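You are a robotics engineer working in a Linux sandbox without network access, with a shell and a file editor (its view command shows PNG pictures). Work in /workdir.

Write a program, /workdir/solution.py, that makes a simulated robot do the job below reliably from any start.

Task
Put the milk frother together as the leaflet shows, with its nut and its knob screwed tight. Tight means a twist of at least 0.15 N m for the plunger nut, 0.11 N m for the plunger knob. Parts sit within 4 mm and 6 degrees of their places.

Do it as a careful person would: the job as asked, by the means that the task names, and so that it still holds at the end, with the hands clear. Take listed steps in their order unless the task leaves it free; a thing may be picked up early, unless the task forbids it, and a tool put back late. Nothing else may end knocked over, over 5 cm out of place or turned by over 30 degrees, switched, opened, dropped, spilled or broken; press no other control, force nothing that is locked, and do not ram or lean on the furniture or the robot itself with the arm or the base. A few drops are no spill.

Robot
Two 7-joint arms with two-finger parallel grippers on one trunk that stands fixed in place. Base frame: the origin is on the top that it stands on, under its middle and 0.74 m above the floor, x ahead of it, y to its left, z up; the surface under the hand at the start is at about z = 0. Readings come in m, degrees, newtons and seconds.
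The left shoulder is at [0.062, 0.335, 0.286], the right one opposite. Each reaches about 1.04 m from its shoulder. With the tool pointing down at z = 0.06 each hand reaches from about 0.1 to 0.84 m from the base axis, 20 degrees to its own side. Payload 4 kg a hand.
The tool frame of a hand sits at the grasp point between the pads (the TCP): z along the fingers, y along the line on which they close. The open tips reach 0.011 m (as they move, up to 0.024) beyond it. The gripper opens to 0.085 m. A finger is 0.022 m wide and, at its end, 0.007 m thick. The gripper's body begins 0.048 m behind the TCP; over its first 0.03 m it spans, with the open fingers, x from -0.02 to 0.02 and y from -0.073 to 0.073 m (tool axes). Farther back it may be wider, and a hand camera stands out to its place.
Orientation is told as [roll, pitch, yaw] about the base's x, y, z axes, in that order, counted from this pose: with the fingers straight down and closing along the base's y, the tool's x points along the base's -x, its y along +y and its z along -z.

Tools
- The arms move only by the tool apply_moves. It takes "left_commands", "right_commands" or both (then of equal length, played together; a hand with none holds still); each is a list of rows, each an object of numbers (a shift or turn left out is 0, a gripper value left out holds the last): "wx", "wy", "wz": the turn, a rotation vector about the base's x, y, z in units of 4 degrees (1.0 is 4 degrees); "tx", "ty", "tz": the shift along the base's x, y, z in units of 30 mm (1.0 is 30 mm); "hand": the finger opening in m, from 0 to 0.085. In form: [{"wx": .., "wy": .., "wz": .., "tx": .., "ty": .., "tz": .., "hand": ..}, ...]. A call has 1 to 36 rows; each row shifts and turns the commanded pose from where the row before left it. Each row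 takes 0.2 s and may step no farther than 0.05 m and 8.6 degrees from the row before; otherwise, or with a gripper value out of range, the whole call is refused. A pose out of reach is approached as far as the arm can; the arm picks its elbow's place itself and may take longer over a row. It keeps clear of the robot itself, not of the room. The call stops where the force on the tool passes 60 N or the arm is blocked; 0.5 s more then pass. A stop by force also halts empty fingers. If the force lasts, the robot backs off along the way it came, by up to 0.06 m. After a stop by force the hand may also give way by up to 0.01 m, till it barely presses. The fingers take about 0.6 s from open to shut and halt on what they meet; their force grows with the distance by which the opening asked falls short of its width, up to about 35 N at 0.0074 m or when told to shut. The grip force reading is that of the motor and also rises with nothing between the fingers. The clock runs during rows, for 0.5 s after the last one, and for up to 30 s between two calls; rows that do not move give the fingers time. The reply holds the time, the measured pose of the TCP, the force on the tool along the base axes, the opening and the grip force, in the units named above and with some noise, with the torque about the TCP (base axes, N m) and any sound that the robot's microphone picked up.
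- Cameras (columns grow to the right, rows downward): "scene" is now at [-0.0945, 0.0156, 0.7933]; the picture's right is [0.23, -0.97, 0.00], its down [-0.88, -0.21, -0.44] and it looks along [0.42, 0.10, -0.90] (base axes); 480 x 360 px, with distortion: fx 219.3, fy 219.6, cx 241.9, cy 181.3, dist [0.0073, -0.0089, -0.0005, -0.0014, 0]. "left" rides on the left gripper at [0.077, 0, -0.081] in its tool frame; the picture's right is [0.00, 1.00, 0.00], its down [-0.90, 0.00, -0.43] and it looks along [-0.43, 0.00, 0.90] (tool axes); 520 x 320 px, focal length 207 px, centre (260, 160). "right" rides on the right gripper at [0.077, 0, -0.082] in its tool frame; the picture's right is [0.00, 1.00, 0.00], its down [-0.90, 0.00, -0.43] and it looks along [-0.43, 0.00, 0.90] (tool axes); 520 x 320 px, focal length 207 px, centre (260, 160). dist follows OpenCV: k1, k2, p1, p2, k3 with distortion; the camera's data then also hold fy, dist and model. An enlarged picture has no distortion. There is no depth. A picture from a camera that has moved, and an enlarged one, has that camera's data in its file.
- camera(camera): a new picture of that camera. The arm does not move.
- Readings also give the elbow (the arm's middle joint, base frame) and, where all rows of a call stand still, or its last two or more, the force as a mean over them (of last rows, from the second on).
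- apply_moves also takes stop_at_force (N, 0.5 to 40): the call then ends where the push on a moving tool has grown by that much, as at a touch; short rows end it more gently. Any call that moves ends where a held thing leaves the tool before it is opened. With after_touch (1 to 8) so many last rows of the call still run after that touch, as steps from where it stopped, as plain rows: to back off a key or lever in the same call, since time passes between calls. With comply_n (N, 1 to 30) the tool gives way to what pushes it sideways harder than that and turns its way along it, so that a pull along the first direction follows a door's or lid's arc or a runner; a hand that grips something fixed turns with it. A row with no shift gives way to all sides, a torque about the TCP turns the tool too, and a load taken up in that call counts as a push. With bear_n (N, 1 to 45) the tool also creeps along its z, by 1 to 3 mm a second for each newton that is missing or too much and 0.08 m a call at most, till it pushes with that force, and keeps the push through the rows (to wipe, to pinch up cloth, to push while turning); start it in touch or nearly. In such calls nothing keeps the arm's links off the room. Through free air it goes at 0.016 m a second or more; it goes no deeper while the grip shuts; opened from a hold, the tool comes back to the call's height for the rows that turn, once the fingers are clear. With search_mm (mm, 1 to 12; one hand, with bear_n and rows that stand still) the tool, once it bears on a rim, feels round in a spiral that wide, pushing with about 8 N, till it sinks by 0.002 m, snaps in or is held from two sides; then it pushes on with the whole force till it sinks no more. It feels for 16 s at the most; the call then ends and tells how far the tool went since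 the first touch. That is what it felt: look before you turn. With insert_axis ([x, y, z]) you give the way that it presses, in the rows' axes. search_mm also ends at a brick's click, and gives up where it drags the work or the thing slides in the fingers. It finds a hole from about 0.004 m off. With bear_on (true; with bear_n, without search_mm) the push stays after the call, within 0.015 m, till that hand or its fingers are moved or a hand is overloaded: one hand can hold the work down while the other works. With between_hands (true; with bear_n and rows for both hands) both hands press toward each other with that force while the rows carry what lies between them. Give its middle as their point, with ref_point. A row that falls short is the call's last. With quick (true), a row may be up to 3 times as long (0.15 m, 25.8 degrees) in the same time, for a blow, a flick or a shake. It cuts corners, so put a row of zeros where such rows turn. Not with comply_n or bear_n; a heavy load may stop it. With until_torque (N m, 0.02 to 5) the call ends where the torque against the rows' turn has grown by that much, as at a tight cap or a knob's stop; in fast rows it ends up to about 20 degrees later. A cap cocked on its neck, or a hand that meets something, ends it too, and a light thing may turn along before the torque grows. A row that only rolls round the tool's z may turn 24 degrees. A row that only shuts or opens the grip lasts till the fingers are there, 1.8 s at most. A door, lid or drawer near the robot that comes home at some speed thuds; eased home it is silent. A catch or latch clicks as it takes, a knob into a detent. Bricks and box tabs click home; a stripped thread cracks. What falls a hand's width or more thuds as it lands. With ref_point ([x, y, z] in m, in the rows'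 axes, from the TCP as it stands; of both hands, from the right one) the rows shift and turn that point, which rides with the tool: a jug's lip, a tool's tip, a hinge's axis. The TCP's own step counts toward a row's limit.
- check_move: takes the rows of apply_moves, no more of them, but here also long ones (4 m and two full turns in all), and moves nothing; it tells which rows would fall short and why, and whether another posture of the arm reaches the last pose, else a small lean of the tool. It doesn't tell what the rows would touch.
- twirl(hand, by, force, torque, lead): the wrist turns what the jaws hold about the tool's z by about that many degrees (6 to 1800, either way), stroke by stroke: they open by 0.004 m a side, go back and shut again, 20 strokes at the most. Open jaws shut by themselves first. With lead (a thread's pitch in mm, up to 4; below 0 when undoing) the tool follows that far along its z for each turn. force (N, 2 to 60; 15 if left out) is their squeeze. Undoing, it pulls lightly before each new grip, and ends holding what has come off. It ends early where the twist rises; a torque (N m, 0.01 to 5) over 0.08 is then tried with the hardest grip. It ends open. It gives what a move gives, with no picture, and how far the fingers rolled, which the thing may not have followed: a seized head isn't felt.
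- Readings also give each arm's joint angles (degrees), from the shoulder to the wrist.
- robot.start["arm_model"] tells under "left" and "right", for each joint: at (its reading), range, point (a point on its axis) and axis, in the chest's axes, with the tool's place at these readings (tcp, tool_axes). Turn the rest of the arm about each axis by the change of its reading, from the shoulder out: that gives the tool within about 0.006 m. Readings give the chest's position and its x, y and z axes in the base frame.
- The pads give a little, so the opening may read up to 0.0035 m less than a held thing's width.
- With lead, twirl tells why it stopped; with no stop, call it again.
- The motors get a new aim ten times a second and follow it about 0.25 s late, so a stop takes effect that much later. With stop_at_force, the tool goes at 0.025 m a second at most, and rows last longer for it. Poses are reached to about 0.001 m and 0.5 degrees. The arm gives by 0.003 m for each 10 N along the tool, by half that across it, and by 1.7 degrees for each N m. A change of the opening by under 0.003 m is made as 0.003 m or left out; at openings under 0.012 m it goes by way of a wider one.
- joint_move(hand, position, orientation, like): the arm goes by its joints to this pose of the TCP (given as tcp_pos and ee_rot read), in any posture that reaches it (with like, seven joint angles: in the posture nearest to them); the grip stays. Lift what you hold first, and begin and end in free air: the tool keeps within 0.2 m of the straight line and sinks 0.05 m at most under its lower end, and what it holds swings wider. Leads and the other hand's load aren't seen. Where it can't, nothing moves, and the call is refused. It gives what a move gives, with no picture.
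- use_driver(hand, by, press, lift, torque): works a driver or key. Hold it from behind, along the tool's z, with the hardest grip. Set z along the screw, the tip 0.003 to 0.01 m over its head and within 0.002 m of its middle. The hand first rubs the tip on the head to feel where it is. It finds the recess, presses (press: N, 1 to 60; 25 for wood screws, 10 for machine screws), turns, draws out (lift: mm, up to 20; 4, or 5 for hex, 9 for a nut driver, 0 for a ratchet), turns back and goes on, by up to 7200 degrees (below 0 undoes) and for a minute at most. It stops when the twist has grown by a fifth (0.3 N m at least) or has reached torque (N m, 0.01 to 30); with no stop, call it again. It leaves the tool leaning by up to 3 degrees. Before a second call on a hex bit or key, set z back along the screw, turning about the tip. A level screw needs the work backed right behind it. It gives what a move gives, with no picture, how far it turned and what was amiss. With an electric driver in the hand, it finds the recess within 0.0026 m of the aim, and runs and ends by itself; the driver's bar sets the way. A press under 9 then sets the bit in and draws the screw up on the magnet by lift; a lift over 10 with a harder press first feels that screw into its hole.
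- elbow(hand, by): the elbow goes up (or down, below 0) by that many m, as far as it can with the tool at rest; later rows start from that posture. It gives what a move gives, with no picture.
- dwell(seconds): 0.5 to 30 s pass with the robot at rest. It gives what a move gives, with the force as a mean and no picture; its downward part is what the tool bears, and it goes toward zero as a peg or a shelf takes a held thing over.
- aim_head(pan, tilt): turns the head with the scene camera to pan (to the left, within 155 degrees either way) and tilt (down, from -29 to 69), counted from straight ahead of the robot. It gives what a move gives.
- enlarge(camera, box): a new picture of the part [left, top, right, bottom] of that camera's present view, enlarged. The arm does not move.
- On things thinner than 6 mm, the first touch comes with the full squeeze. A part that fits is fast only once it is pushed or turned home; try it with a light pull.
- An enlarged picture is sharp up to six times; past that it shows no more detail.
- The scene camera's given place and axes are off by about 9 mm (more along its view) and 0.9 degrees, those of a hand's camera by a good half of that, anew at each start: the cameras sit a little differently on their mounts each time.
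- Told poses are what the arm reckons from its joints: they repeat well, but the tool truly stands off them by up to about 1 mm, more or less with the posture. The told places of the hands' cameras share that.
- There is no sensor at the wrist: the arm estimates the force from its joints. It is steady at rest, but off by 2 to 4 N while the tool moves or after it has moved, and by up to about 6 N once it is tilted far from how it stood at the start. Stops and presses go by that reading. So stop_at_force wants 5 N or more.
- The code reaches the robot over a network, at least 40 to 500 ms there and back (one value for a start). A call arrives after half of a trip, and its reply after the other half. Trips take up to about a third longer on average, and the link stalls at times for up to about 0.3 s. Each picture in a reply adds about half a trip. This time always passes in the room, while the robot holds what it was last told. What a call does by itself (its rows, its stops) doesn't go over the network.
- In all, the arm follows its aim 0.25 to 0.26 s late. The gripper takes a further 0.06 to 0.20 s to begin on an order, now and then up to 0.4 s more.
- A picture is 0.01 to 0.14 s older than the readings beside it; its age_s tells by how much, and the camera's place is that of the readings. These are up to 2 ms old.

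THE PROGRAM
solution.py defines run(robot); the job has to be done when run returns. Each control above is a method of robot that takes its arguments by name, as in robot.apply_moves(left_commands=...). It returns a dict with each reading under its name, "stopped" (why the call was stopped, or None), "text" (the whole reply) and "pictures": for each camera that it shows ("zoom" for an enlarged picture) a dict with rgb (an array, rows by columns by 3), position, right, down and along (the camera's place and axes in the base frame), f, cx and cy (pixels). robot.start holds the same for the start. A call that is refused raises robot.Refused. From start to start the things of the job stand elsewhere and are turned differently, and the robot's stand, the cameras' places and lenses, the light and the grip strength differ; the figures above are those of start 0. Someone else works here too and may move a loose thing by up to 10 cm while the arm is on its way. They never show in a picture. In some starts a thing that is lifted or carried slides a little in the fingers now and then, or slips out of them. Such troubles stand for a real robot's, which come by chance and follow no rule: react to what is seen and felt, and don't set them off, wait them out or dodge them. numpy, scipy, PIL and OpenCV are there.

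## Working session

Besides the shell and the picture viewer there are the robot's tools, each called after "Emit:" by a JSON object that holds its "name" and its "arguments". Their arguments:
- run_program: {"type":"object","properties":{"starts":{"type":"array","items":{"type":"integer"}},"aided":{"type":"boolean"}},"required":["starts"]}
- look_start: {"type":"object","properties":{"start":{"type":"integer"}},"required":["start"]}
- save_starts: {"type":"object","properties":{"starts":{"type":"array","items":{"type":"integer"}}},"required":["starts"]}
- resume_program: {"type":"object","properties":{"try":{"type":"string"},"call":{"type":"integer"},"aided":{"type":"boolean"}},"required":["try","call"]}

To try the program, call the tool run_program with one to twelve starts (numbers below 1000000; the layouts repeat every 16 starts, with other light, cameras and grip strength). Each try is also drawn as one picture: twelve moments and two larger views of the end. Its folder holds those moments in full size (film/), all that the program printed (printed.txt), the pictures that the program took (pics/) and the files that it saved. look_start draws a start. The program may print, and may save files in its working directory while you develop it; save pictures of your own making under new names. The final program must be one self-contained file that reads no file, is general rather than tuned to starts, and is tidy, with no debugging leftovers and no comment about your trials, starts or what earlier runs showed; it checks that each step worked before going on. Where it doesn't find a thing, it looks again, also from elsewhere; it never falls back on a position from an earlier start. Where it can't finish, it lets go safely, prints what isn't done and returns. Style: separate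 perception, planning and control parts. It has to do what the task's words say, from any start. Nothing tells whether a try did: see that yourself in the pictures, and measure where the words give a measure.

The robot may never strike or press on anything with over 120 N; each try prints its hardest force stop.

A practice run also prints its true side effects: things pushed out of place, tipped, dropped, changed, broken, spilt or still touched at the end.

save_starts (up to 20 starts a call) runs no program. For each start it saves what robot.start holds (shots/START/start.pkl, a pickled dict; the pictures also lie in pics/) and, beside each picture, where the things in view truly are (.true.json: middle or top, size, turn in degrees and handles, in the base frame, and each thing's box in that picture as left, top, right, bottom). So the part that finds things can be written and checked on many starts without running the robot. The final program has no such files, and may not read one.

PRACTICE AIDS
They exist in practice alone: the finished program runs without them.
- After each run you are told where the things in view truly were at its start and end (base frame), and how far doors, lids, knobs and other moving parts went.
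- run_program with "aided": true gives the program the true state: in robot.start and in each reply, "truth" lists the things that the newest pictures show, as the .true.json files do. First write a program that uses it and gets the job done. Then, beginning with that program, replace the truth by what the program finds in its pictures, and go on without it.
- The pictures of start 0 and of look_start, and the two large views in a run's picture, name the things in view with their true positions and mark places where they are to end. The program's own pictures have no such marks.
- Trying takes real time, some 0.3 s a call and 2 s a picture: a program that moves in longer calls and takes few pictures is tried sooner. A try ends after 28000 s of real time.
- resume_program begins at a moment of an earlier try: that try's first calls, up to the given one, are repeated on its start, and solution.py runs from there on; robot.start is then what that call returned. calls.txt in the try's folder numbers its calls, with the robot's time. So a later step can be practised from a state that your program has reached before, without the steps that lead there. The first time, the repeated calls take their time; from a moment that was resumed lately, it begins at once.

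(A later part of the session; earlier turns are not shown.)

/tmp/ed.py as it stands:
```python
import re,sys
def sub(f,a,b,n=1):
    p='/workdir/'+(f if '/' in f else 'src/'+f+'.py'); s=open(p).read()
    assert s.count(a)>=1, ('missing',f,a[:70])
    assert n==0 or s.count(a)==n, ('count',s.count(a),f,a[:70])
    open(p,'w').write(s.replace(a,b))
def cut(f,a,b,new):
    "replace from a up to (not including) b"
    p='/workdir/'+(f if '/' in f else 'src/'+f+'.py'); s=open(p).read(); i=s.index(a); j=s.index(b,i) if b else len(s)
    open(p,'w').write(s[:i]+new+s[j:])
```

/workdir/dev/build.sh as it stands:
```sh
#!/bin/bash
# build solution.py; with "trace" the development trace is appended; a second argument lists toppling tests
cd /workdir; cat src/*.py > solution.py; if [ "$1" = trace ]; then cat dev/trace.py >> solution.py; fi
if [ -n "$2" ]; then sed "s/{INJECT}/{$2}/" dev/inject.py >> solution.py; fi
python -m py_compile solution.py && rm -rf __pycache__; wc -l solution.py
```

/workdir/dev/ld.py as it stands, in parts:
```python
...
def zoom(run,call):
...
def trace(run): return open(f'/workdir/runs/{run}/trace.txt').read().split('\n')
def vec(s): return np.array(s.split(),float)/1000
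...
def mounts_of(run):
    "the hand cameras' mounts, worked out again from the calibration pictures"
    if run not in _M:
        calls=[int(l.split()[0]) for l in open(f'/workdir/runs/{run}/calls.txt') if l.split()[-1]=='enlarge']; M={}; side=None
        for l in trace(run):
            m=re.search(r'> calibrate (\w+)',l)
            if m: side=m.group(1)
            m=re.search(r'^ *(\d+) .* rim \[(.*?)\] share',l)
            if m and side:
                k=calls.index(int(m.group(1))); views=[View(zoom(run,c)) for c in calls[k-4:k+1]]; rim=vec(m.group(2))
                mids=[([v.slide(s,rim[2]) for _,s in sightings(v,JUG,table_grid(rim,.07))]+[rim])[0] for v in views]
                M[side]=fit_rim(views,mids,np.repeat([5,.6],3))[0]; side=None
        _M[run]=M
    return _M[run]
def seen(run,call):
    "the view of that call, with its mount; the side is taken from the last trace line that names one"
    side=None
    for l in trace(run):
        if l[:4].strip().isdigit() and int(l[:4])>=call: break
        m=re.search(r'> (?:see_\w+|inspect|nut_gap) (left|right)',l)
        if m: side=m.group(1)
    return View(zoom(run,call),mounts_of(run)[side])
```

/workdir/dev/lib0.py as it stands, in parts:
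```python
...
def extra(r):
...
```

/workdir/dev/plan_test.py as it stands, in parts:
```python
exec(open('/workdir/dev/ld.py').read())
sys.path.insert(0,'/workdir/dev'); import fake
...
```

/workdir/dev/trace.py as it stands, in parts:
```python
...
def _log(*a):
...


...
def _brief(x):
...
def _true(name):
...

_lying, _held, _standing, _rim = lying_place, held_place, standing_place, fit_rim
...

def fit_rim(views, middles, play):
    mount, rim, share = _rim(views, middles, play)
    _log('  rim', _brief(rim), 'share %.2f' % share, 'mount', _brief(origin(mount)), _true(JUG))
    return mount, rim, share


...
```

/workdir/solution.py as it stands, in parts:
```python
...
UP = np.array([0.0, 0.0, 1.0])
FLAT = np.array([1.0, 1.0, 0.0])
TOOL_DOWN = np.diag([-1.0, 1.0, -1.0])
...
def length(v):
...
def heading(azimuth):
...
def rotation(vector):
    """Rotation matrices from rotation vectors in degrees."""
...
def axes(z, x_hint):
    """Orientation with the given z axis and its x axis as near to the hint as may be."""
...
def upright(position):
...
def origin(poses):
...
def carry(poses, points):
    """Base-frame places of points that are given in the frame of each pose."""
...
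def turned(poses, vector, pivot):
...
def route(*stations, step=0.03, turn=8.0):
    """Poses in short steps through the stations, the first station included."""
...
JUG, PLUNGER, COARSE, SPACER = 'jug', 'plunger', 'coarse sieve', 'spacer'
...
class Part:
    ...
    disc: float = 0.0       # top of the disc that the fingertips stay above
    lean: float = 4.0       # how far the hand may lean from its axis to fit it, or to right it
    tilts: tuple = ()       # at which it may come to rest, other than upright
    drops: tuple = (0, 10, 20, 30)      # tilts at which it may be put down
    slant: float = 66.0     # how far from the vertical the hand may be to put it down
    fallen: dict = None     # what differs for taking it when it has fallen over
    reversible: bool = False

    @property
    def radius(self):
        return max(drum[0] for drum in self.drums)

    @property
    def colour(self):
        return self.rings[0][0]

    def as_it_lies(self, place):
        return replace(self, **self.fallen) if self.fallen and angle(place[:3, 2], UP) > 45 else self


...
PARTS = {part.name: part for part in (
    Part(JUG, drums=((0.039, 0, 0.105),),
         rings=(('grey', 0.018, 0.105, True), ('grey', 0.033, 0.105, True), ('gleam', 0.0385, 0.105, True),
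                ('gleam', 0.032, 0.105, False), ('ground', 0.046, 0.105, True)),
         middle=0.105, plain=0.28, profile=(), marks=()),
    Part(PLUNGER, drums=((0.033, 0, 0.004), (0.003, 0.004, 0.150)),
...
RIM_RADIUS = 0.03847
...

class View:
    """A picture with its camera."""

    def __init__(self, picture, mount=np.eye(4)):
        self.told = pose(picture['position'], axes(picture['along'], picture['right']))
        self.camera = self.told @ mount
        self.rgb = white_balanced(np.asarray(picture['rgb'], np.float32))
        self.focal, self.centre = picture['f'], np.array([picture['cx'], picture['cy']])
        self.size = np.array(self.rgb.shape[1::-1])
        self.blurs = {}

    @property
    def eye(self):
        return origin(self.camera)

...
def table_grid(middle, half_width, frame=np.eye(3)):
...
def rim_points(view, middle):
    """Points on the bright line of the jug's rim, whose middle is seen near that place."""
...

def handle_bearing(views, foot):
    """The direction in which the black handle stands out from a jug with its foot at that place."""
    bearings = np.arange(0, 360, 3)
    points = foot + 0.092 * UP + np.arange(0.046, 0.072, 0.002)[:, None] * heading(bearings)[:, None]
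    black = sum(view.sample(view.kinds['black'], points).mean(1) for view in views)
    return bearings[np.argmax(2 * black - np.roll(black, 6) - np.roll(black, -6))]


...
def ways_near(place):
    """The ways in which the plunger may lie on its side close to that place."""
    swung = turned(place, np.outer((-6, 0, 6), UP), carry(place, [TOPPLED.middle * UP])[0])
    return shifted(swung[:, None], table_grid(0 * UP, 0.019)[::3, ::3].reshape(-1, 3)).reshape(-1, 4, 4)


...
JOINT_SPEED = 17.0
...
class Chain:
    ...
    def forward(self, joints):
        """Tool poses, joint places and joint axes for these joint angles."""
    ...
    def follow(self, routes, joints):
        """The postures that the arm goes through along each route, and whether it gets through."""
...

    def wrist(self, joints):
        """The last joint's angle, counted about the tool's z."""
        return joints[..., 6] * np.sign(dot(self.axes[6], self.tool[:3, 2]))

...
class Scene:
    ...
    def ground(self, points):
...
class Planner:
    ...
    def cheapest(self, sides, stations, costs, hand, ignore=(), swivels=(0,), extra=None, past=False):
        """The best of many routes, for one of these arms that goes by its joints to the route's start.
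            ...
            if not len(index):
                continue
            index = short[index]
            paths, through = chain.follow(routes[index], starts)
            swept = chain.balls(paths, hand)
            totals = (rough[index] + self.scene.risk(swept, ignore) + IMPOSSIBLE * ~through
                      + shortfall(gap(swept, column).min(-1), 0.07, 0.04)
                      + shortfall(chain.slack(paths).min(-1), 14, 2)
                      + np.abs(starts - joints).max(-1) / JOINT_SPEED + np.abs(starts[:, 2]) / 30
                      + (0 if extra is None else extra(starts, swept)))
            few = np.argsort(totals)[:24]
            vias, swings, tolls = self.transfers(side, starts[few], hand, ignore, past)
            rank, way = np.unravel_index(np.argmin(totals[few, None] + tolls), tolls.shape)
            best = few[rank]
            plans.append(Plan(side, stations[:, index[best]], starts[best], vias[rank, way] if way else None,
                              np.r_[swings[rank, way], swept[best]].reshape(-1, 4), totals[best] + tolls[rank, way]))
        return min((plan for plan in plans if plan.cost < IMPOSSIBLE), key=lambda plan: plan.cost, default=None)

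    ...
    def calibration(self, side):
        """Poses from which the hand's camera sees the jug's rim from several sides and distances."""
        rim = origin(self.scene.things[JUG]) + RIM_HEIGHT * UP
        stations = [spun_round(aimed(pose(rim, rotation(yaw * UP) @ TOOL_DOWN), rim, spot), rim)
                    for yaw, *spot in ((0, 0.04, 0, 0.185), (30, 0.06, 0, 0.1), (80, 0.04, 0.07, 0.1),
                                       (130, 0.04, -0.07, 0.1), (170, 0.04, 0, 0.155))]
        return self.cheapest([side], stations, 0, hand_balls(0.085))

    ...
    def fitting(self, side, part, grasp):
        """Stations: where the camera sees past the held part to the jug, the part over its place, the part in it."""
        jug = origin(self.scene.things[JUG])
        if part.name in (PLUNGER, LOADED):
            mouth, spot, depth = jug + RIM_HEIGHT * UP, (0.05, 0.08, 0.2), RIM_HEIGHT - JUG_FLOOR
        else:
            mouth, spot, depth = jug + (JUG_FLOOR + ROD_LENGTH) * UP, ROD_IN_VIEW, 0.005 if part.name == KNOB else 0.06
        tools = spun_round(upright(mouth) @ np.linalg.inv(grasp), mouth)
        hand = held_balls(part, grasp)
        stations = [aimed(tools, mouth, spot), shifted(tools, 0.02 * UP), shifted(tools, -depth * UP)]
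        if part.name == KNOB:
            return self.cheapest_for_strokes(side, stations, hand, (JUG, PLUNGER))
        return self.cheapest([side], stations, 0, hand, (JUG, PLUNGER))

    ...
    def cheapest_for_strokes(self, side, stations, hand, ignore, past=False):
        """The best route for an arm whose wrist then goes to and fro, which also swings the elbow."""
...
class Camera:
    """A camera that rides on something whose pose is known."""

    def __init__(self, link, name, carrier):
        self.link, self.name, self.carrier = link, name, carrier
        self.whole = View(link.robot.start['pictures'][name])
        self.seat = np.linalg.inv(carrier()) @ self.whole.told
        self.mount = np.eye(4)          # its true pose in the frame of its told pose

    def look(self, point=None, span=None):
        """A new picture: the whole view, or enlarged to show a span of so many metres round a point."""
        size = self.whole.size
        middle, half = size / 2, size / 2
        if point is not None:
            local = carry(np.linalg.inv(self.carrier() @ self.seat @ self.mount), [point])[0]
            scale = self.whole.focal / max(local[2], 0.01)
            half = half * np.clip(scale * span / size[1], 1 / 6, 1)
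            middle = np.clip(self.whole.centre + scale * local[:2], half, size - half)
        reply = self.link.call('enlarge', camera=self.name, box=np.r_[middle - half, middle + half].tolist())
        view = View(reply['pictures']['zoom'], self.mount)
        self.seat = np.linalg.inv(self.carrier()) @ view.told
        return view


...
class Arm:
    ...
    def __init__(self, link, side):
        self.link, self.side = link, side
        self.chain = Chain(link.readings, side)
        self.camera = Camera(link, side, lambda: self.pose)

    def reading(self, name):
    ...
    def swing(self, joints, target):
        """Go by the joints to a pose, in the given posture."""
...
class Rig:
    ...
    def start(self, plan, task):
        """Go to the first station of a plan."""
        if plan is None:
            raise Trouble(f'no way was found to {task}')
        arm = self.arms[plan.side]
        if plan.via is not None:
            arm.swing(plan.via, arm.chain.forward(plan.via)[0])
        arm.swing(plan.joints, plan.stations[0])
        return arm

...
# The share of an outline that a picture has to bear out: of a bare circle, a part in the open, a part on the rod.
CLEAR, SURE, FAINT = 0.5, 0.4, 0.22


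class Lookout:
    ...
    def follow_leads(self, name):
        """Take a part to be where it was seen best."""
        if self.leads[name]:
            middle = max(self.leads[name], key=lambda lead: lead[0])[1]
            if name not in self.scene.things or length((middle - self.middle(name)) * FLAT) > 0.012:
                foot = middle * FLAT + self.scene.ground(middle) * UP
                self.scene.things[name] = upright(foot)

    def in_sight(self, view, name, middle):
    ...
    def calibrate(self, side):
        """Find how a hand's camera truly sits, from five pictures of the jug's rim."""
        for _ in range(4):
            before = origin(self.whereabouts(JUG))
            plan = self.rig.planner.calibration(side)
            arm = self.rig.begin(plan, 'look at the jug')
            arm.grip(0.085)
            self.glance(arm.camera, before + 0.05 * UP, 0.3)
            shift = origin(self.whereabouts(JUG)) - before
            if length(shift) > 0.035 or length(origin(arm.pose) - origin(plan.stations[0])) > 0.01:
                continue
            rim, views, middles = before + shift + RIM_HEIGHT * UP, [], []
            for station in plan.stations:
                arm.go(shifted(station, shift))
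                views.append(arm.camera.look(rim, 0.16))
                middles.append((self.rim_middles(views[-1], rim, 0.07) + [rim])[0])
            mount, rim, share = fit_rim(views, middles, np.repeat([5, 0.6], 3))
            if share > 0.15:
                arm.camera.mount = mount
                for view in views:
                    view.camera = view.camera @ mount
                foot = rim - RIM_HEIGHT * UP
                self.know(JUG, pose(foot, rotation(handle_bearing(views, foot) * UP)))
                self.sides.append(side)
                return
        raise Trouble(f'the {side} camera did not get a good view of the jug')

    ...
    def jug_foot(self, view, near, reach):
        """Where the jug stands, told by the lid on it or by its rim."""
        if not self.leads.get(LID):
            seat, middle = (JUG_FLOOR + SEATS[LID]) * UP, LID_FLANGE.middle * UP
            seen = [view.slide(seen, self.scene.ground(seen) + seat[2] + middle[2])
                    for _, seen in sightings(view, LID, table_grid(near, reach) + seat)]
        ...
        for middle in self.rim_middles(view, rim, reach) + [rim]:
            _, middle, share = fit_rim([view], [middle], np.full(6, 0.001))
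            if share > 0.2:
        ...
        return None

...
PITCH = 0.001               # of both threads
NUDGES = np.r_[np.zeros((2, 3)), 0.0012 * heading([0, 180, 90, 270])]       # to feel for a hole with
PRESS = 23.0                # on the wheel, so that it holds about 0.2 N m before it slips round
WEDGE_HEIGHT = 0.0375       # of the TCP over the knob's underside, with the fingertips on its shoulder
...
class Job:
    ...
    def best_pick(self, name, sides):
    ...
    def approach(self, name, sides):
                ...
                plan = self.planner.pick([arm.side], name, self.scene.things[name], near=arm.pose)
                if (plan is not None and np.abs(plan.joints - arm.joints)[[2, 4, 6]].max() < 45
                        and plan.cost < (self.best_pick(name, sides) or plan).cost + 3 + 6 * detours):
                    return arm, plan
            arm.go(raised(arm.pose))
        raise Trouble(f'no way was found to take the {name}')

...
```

```bash
cd /workdir && cat > /tmp/e1.py <<'EOF'
exec(open('/tmp/ed.py').read())
# --- camera errors with the hand's slant
sub('c1_find','''class View:
    """A picture with its camera."""

    def __init__(self, picture, mount=np.eye(4)):
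        self.told = pose(picture['position'], axes(picture['along'], picture['right']))
        self.camera = self.told @ mount
''','''def corrected(camera, errors, tcp):
    """A camera's true pose. The errors are its shift (mm) and turn on the hand, then the slant of the hand."""
    return turned(camera, errors[6:], tcp) @ pose(errors[:3] / 1000, rotation(errors[3:6]))


class View:
    """A picture with its camera."""

    def __init__(self, picture, errors=np.zeros(9), tcp=np.zeros(3)):
        self.told, self.tcp = pose(picture['position'], axes(picture['along'], picture['right'])), tcp
        self.camera = corrected(self.told, errors, tcp)
''')
cut('c3_jug','def fit_rim(','def handle_bearing','''def fit_rim(views, middles, play=1e-3):
    """The camera's errors, of about the given play, the middle of the rim, and the share of it that is borne out."""
    height = middles[0][2]
    sights = [(rim_points(view, middle) - view.eye) @ view.camera[:3, :3] for view, middle in zip(views, middles)]

    def misses(values):
        for view, sight in zip(views, sights):
            camera = corrected(view.camera, values[2:] * play, view.tcp)
            rays = sight @ camera[:3, :3].T
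            hits = origin(camera) + rays * (height - camera[2, 3]) / rays[:, 2:]
            yield (length(hits[:, :2] - values[:2] / 1000) - RIM_RADIUS) / 0.0002

    values = np.r_[1000 * np.mean(middles, 0)[:2], np.zeros(9)]
    for loss in ('soft_l1', 'cauchy'):
        values = least_squares(lambda v: np.concatenate([*misses(v), v[2:]]), values, loss=loss).x
    shares = [np.sum(np.abs(miss) < 2) / 120 for miss in misses(values)]
    return values[2:] * play, np.r_[values[:2] / 1000, height], min(shares)


''')
sub('e_control','''    """A camera that rides on something whose pose is known."""''','''    """A camera that rides on something whose pose is told."""''')
sub('e_control','''        self.mount = np.eye(4)          # its true pose in the frame of its told pose
''','''        self.errors = np.zeros(9)
''')
sub('e_control','''            local = carry(np.linalg.inv(self.carrier() @ self.seat @ self.mount), [point])[0]
''','''            camera = corrected(self.carrier() @ self.seat, self.errors, origin(self.carrier()))
            local = carry(np.linalg.inv(camera), [point])[0]
''')
sub('e_control',"View(reply['pictures']['zoom'], self.mount)","View(reply['pictures']['zoom'], self.errors, origin(self.carrier()))")
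sub('e_control',"Camera(link, side, lambda: self.pose)","Camera(link, side, self.told_pose)")
sub('e_control','''    @property
    def pose(self):
        turn = Rotation.from_euler('xyz', self.reading('ee_rot'), degrees=True).as_matrix()
        return pose(self.reading('tcp_pos'), turn @ TOOL_DOWN)
''','''    def told_pose(self):
        turn = Rotation.from_euler('xyz', self.reading('ee_rot'), degrees=True).as_matrix()
        return pose(self.reading('tcp_pos'), turn @ TOOL_DOWN)

    @property
    def pose(self):
        return turned(self.told_pose(), self.camera.errors[6:], self.reading('tcp_pos'))
''')
sub('f_lookout','"""Find how a hand\'s camera truly sits, from five pictures of the jug\'s rim."""','"""Find the errors of a hand\'s camera, from pictures of the jug\'s rim."""')
sub('f_lookout','''            mount, rim, share = fit_rim(views, middles, np.repeat([5, 0.6], 3))
            if share > 0.15:
                arm.camera.mount = mount
                for view in views:
                    view.camera = view.camera @ mount
''','''            errors, rim, share = fit_rim(views, middles, CAMERA_PLAY)
            if share > 0.15:
                arm.camera.errors = errors
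                for view in views:
                    view.camera = corrected(view.told, errors, view.tcp)
''')
sub('f_lookout','fit_rim([view], [middle], np.full(6, 0.001))','fit_rim([view], [middle])')
sub('f_lookout','''CLEAR, SURE, FAINT = 0.5, 0.4, 0.22
''','''CLEAR, SURE, FAINT = 0.5, 0.4, 0.22
CAMERA_PLAY = np.array([5, 5, 5, 0.5, 0.5, 0.5, 0.1, 0.1, 0])       # the usual size of a hand camera's errors
''')
sub('d_planning','''        """Poses from which the hand's camera sees the jug's rim from several sides and distances."""''',
'''        """Poses from which the hand's camera sees the jug's rim: from opposite sides, near and far, and abreast."""''')
sub('d_planning','''((0, 0.04, 0, 0.185), (30, 0.06, 0, 0.1), (80, 0.04, 0.07, 0.1),
                                       (130, 0.04, -0.07, 0.1), (170, 0.04, 0, 0.155))]''','''((0, 0.055, 0, 0.19), (0, 0.055, 0, 0.075), (90, 0.055, 0.05, 0.1),
                                       (90, 0.055, -0.05, 0.1), (180, 0.055, 0, 0.075), (180, 0.055, 0, 0.19))]''')

# --- joint moves in legs
sub('d_planning','''    def wrist(self, joints):''','''    def legs(self, start, end):
        """Postures on the even way to another, so close that the tool strays and sinks little between them."""
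        path = np.linspace(start, end, 21)
        points = origin(self.forward(path)[0])
        stray = cdist(points, np.linspace(points[0], points[-1], 21)).min(1).max()
        if stray < 0.16 and points[:, 2].min() > points[[0, -1], 2].min() - 0.035:
            return []
        middle = path[5 + np.argmax(np.minimum(np.abs(path[5:16, 5]), 25) - np.abs(np.linspace(-1, 1, 11)))]
        return [*self.legs(start, middle), middle, *self.legs(middle, end)]

    def wrist(self, joints):''')
sub('d_planning','''                      + np.abs(starts - joints).max(-1) / JOINT_SPEED + np.abs(starts[:, 2]) / 30
                      + (0 if extra is None else extra(starts, swept)))''','''                      + np.abs(starts - joints).max(-1) / JOINT_SPEED + np.abs(starts[:, 2]) / 30
                      + 15 * (starts[:, 5] < 0) + (0 if extra is None else extra(starts, swept)))''')
sub('e_control','''        if plan.via is not None:
            arm.swing(plan.via, arm.chain.forward(plan.via)[0])
        arm.swing(plan.joints, plan.stations[0])
''','''        corner = arm.joints if plan.via is None else plan.via
        for joints in (*arm.chain.legs(arm.joints, corner), corner, *arm.chain.legs(corner, plan.joints)):
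            if np.abs(joints - arm.joints).max() > 1:
                arm.swing(joints, arm.chain.forward(joints)[0])
        arm.swing(plan.joints, plan.stations[0])
''')

# --- phantom leads
sub('d_planning','''            return self.cheapest_for_strokes(side, stations, hand, (JUG, PLUNGER))
        return self.cheapest([side], stations, 0, hand, (JUG, PLUNGER))''','''            return self.cheapest_for_strokes(side, stations, hand, PARTS)
        return self.cheapest([side], stations, 0, hand, PARTS)''')
sub('f_lookout','''        if self.leads[name]:
            middle = max(self.leads[name], key=lambda lead: lead[0])[1]
            if name not in self.scene.things or length((middle - self.middle(name)) * FLAT) > 0.012:
                foot = middle * FLAT + self.scene.ground(middle) * UP
                self.scene.things[name] = upright(foot)
''','''        if not self.leads[name]:
            self.scene.things.pop(name, None)
            return
        middle = max(self.leads[name], key=lambda lead: lead[0])[1]
        if name not in self.scene.things or length((middle - self.middle(name)) * FLAT) > 0.012:
            self.scene.things[name] = upright(middle * FLAT + self.scene.ground(middle) * UP)
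''')

# --- approach
sub('g_job','''                if (plan is not None and np.abs(plan.joints - arm.joints)[[2, 4, 6]].max() < 45
                        and plan.cost < (self.best_pick(name, sides) or plan).cost + 3 + 6 * detours):
                    return arm, plan
''','''                if plan is not None and plan.cost < (self.best_pick(name, sides) or plan).cost + 3 + 6 * detours:
                    foreseen = arm.chain.follow(route(*plan.stations[:2]), plan.joints)[0][-1]
                    if np.abs(foreseen - arm.joints)[[2, 4, 6]].max() < 45 + 15 * detours:
                        return arm, plan
''')
sub('c4_places','table_grid(0 * UP, 0.019)','table_grid(0 * UP, 0.025)')
sub('g_job','''NUDGES = np.r_[np.zeros((2, 3)), 0.0012 * heading([0, 180, 90, 270])]       # to feel for a hole with
''','''# Where a hole is felt for, from where it is seen.
NUDGES = np.r_[np.zeros((2, 3)), 0.0012 * heading([0, 180, 90, 270]), 0.0022 * heading([45, 225, 135, 315])]
''')
sub('dev/trace.py','''def fit_rim(views, middles, play):
    mount, rim, share = _rim(views, middles, play)
    _log('  rim', _brief(rim), 'share %.2f' % share, 'mount', _brief(origin(mount)), _true(JUG))
    return mount, rim, share''','''def fit_rim(views, middles, *play):
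    errors, rim, share = _rim(views, middles, *play)
    _log('  rim', _brief(rim), 'share %.2f' % share, 'errors', errors.round(3) if play else '', _true(JUG))
    return errors, rim, share''')
EOF
python /tmp/e1.py && dev/build.sh && awk 'length>120' solution.py; cat dev/inject.py; cat dev/stub.py | head -40
```

```text
2093 solution.py


# ---- development only: parts are toppled on purpose, to practise the recovery
import os as _os, re as _re
_m = _re.search(r'start(\d+)', _os.getcwd())
_INJECT = {INJECT}.get(int(_m.group(1)) if _m else -1)
_pick, _grasps = Job.pick, grasps


def _topple(self, name, sides):
    global grasps, _INJECT
    what, lean, tilt, stop = _INJECT
    _INJECT = None

    def only(part, place, floor):
        t, l, s = _grasps(part, place, floor)
        return t[l == lean], l[l == lean], s[l == lean]
    grasps = only
    arm, plan = self.approach(name, sides)
    grasps = _grasps
    self.take(arm, name, self.scene.things[name], plan.stations)
    part, tool = self.held, np.linalg.inv(self.grasp)
    spots = self.planner.free_spots(0.18)[:12] + 0.03 * UP * (name == COARSE)
    frames = rotation(np.array([tilt])[:, None] * (unit(np.cross(UP, tool[:3, 2])) if lean else tool[:3, 1] * [[1], [-1]]))
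    places = pose(spots[:, None] - lowest(part, frames[..., 2])[:, None] * UP, frames)
    tools = spun_round(places @ tool, origin(places), 20)
    plan = self.planner.cheapest([arm.side], [raised(tools, name), tools, raised(backed(tools, READY), name)], 0,
                                 held_balls(part, self.grasp), (name,))
    self.rig.begin(plan, 'topple it')
    arm.go(shifted(plan.stations[1], 0.004 * UP), step=0.015)
    arm.grip(0.085)
    arm.go(backed(arm.pose, 0.07), plan.stations[2])
    _S['stop'] = stop
    raise Trouble('toppled on purpose')


def _injected_pick(self, name, sides):
    if _INJECT and _INJECT[0] == name and (name != LOADED or 'tight' in _S):
        _topple(self, name, sides)
    return _pick(self, name, sides)


Job.pick = _injected_pick
_attempt, _tight = Job.attempt, Job.turn_nut_tight


def _noted_tight(self, *a):
    _tight(self, *a)
    _S['tight'] = True


Job.turn_nut_tight = _noted_tight
_let_go = Job.let_go


def _counted_let_go(self):
    _let_go(self)
    if _S.get('stop') == 'pictures':
        self.lookout.scan()
        t = _S['truth']['plunger']['centre']
        for k in range(4):
            arm = self.lookout.visit(np.array(t) * FLAT + 0.06 * heading(90.0 * k), (0.33, 0.24, 0.24, 0.2)[k])
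            if arm:
                arm.camera.look(np.array(t), 0.2)
        raise RuntimeError('enough')


Job.let_go = _counted_let_go
_attempt = Job.attempt


def _stopping_attempt(self, task, step):
    done = _attempt(self, task, step)
    if _S.get('stop') == 'step':
        raise RuntimeError('enough')
    return done


Job.attempt = _stopping_attempt
import pickle
np.set_printoptions(precision=4,suppress=True,linewidth=160)
TN={'frother jug':JUG,'plunger':PLUNGER,'coarse sieve':COARSE,'fine sieve':FINE,'sieve spacer':SPACER,'frother lid':LID,'plunger nut':NUT,'plunger knob':KNOB}
class TBoard:
    def __init__(s,t): s.place=pose(np.array(t['centre'])*FLAT,rotation(t['yaw']*UP)); s.half_size=np.array([.23,.105])
    def corners(s,margin): return carry(s.place,[(a*(.23+margin),b*(.105+margin),0) for a in(-1,1) for b in(-1,1)])
class TClutter:
    def __init__(s,t): s.place=pose(np.array(t['centre'])*FLAT,rotation(t['yaw']*UP))
    def depth(s,P):
        l=(P[...,:3]-origin(s.place))@s.place[:3,:2]; return -outside_box(np.abs(l-[0,.2])-[.21,.2965])
def true_place(t):
    n=TN[t['name']]; c=np.array(t['centre'],float)
    if n==JUG: return pose(c-.019*heading(t['yaw']+90.)-.0525*UP,rotation((t['yaw']+90)*UP))
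    return pose(c-max(d[2] for d in PARTS[n].drums)/2*UP,np.eye(3))
def use_truth(scene,truth):
    for t in truth['things'] if isinstance(truth,dict) else truth:
        if t['name'] in TN: scene.things[TN[t['name']]]=true_place(t)
        elif t['name']=='green board': scene.board=TBoard(t)
        elif t['name']=='frother leaflet': scene.backdrop=TClutter(t)
```

```bash
cd /workdir && python - <<'EOF'
exec(open('/tmp/ed.py').read())
sub('f_lookout','0.5, 0.5, 0.5, 0.1, 0.1, 0])       #','0.5, 0.5, 0.5, 0.2, 0.2, 0])       #')
sub('dev/ld.py',"views=[View(zoom(run,c)) for c in calls[k-4:k+1]]; rim=vec(m.group(2))","views=[tview(run,c,side) for c in calls[k-(5 if int(run[:3])>32 else 4):k+1]]; rim=vec(m.group(2))")
sub('dev/ld.py',"M[side]=fit_rim(views,mids,np.repeat([5,.6],3))[0]; side=None","M[side]=fit_rim(views,mids,CAMERA_PLAY*(np.arange(9)<(9 if int(run[:3])>32 else 6)))[0]; side=None")
sub('dev/ld.py',"return View(zoom(run,call),mounts_of(run)[side])","return tview(run,call,side,mounts_of(run)[side])")
sub('dev/ld.py',"_M={}\n","""_M={}
SEAT=pose([.077,0,-.081],axes(np.array([-.43,0,.9]),np.array([0,1.,0])))
def tview(run,call,side=None,errors=np.zeros(9)):
    p=zoom(run,call); return View(p,errors,origin(View(p).told@np.linalg.inv(SEAT)))
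""")
EOF
cat > /tmp/c5.py <<'EOF'
exec(open('/workdir/dev/ld.py').read())
np.set_printoptions(precision=2,suppress=True,linewidth=200)
for run in ('032_start70','032_start76'):
    t=time.time(); print(run,mounts_of(run),time.time()-t)
EOF
python /tmp/c5.py; dev/build.sh; (python dev/plan_test.py 0 1 2 3 4 5 6 7 > /tmp/p1.txt 2>&1 &  python dev/plan_test.py 8 9 10 11 12 13 14 15 > /tmp/p2.txt 2>&1; wait); cat /tmp/p1.txt /tmp/p2.txt | cut -c1-230
```

```text
032_start70 {'left': array([ 1.18,  0.66, -6.84, -0.32,  0.03, -0.04,  0.  ,  0.  ,  0.  ]), 'right': array([ 3.57,  0.42, -9.49,  0.18, -0.19,  0.01,  0.  ,  0.  ,  0.  ])} 1.2430033683776855
032_start76 {'left': array([ 2.04, -5.07,  5.98,  0.04, -0.67,  0.18,  0.  ,  0.  ,  0.  ]), 'right': array([-0.76,  3.82, -4.42,  0.5 ,  0.31,  0.02,  0.  ,  0.  ,  0.  ])} 1.3659636974334717
2093 solution.py
0 cal 10 | cal 13 | plunge l 5/5 | coarse l 2/2 | spacer l 4/2 | fine s l 3/3 | nut l 18/1 lean 10 | 
     nut: spot [-0.3  -0.06] out 1 down 2 top left 12 side 15 [ 57.  51.  25.  70. -91.  52. -79.] cpu 9
     | plunge l 1/2 | lid r 2/4 | (down 46) | knob r 7/11 cpu 20 t 150 MB 240
1 cal 4 | cal 9 | plunge r 2/2 | coarse r 2/2 | spacer l 8/1 | fine s l 16/2 lean 30 | nut l 2/1 | 
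     nut: spot [-0.12  0.06] out 1 down 1 top right 9 side 6 [-31.  27.   0. 118. -36.  85. -24.] cpu 5
     | plunge r 0/2 | lid l 5/3 | (down 50) | knob l 25/10 lean 10 cpu 13 t 140 MB 253
2 cal 11 | cal 10 | plunge r 2/2 | coarse l 3/2 | spacer l 6/1 lean 10 | fine s l 2/2 | nut l 3/1 | 
     nut: spot [-0.12  0.06] out 1 down 1 top right 9 side 3 [-24.  46.   0.  78. -39. 101. -38.] cpu 3
     | plunge l 3/1 | lid r 1/3 | (down 41) | knob r 2/4 cpu 10 t 130 MB 255
3 cal 9 | cal 10 | plunge r 2/2 | coarse l 5/5 | spacer l 6/1 | fine s r 3/1 | nut r 7/1 lean 10 | 
     nut: spot [-0.12  0.  ] out 3 down 2 top right 8 side 3 [-32.  42.   0.  85. -33. 102. -30.] cpu 3
     | plunge l 3/1 | lid l 2/1 | (down 57) | knob r 10/8 cpu 11 t 160 MB 263
4 cal 9 | cal 10 | plunge r 2/2 | coarse l 2/2 | spacer l 6/2 | fine s l 2/2 | nut l 2/2 | 
     nut: spot [-0.12  0.06] out 1 down 1 top right 7 side 3 [-21.  48.   0.  72. -37. 105. -38.] cpu 3
     | plunge l 2/1 | lid l 1/1 | (down 44) | knob l 2/7 cpu 11 t 130 MB 275
5 cal 5 | cal 9 | plunge r 2/2 | coarse r 6/2 lean 10 | spacer r 6/3 lean 10 | fine s l 5/6 | nut l 7/2 | 
     nut: spot [-0.12  0.06] out 1 down 1 top right 4 side 4 [-24.  46.   0.  78. -39. 101. -37.] cpu 3
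     | plunge l 3/1 | lid l 2/1 | (down 55) | knob r 2/7 cpu 11 t 132 MB 275
6 cal 14 | cal 9 | plunge l 3/3 | coarse l 8/3 lean 10 | spacer unseen | fine s l 24/2 lean 30 | nut r 2/2 | 
     nut: spot [ 0.18 -0.06] out 1 down 2 top left 5 side 8 [ 15.  39.   0.  92. -37.  95. -32.] cpu 3
     | plunge l 0/3 | lid l 2/3 | (down 69) | knob l 2/3 cpu 10 t 138 MB 275
7 cal 6 | cal 8 | plunge r 2/1 | coarse r 2/2 | spacer r 9/1 lean 10 | fine s l 21/2 lean 35 | nut l 5/1 lean 10 | 
     nut: spot [-0.12 -0.  ] out 0 down 3 top right 11 side 9 [-28.  26.   0. 119. -31.  87. -20.] cpu 4
     | plunge r 0/2 | lid l 6/2 | (down 82) | knob l 7/13 cpu 12 t 141 MB 275
8 cal 6 | cal 9 | plunge r 2/2 | coarse r 6/2 lean 10 | spacer r 2/2 | fine s l 5/6 | nut l 7/2 | 
     nut: spot [-0.12  0.  ] out 1 down 1 top right 17 side 3 [-30.  43.   0.  83. -34. 102. -32.] cpu 6
     | plunge l 3/1 | lid r 1/2 | (down 29) | knob l 5/6 cpu 18 t 144 MB 238
9 cal 4 | cal 10 | plunge r 2/2 | coarse l 2/3 | spacer r 11/1 | fine s l 1/3 | nut l 5/2 | 
     nut: spot [-0.12  0.06] out 1 down 1 top right 7 side 4 [-24.  46.   0.  78. -39. 101. -38.] cpu 3
     | plunge l 3/1 | lid r 1/1 | (down 41) | knob r 7/6 cpu 11 t 143 MB 254
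10 cal 10 | cal 10 | plunge l 3/2 | coarse l 2/2 | spacer l 3/2 | fine s l 2/2 | nut r 11/2 | 
     nut: spot [-0.03 -0.06] out 3 down 3 top right 8 side 8 [-45.  45. -25.  85. -13. 102. -33.] cpu 4
     | plunge r 4/1 lean 10 | lid r 2/3 | (down 61) | knob r 2/3 cpu 12 t 146 MB 254
11 cal 14 | cal 9 | plunge l 2/3 | coarse l 8/4 lean 10 | spacer l 7/7 | fine s l 18/2 lean 30 | nut r 5/2 | 
     nut: spot [-0.03  0.06] out 3 down 1 top right 6 side 4 [-35.  30.  25. 115. -38.  95. -14.] cpu 3
     | plunge l 3/1 | lid r 1/2 | (down 31) | knob r 2/4 cpu 11 t 148 MB 254
12 cal 7 | cal 10 | plunge r 2/2 | coarse l 2/2 | spacer r 2/1 | fine s l 1/2 | nut r 5/2 | 
     nut: spot [-0.12  0.06] out 4 down 1 top right 6 side 3 [-24.  46.   0.  78. -39. 101. -38.] cpu 4
     | plunge l 3/1 | lid r 1/1 | (down 61) | knob l 6/3 cpu 12 t 158 MB 269
13 cal 12 | cal 9 | plunge l 3/2 | coarse l 8/3 lean 10 | spacer r 33/0 lean 10 | fine s r 9/1 lean 10 | nut r 3/2 | 
     nut: spot [ 0.18 -0.06] out 1 down 2 top left 7 side 3 [ 15.  39.   0.  92. -37.  95. -32.] cpu 3
     | plunge l 0/2 | lid l 2/2 | (down 30) | knob l 13/8 cpu 11 t 158 MB 269
14 cal 8 | cal 10 | plunge r 5/3 lean 10 | coarse l 6/6 | spacer l 3/3 | fine s l 7/1 lean 10 | nut l 3/2 | 
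     nut: spot [-0.09 -0.06] out 1 down 3 top right 11 side 3 [-39.  36.   0. 100. -26.  98. -21.] cpu 4
     | plunge r 1/2 | lid r 3/2 | (down 74) | knob r 2/3 cpu 12 t 131 MB 280
15 cal 11 | cal 10 | plunge r 2/2 | coarse l 2/2 | spacer r 10/1 lean 10 | fine s l 2/2 | nut r 2/1 | 
     nut: spot [-0.12  0.06] out 3 down 1 top right 5 side 3 [-23.  46.   0.  79. -39. 101. -38.] cpu 4
     | plunge l 3/1 | lid r 1/2 | (down 78) | knob l 4/2 cpu 13 t 156 MB 280
```

```bash
cd /workdir && rm -rf /tmp/src_033 && cp -r src /tmp/src_033 && dev/build.sh trace "84: (PLUNGER, 0, 60, 'step')"
```

```text
2373 solution.py
```

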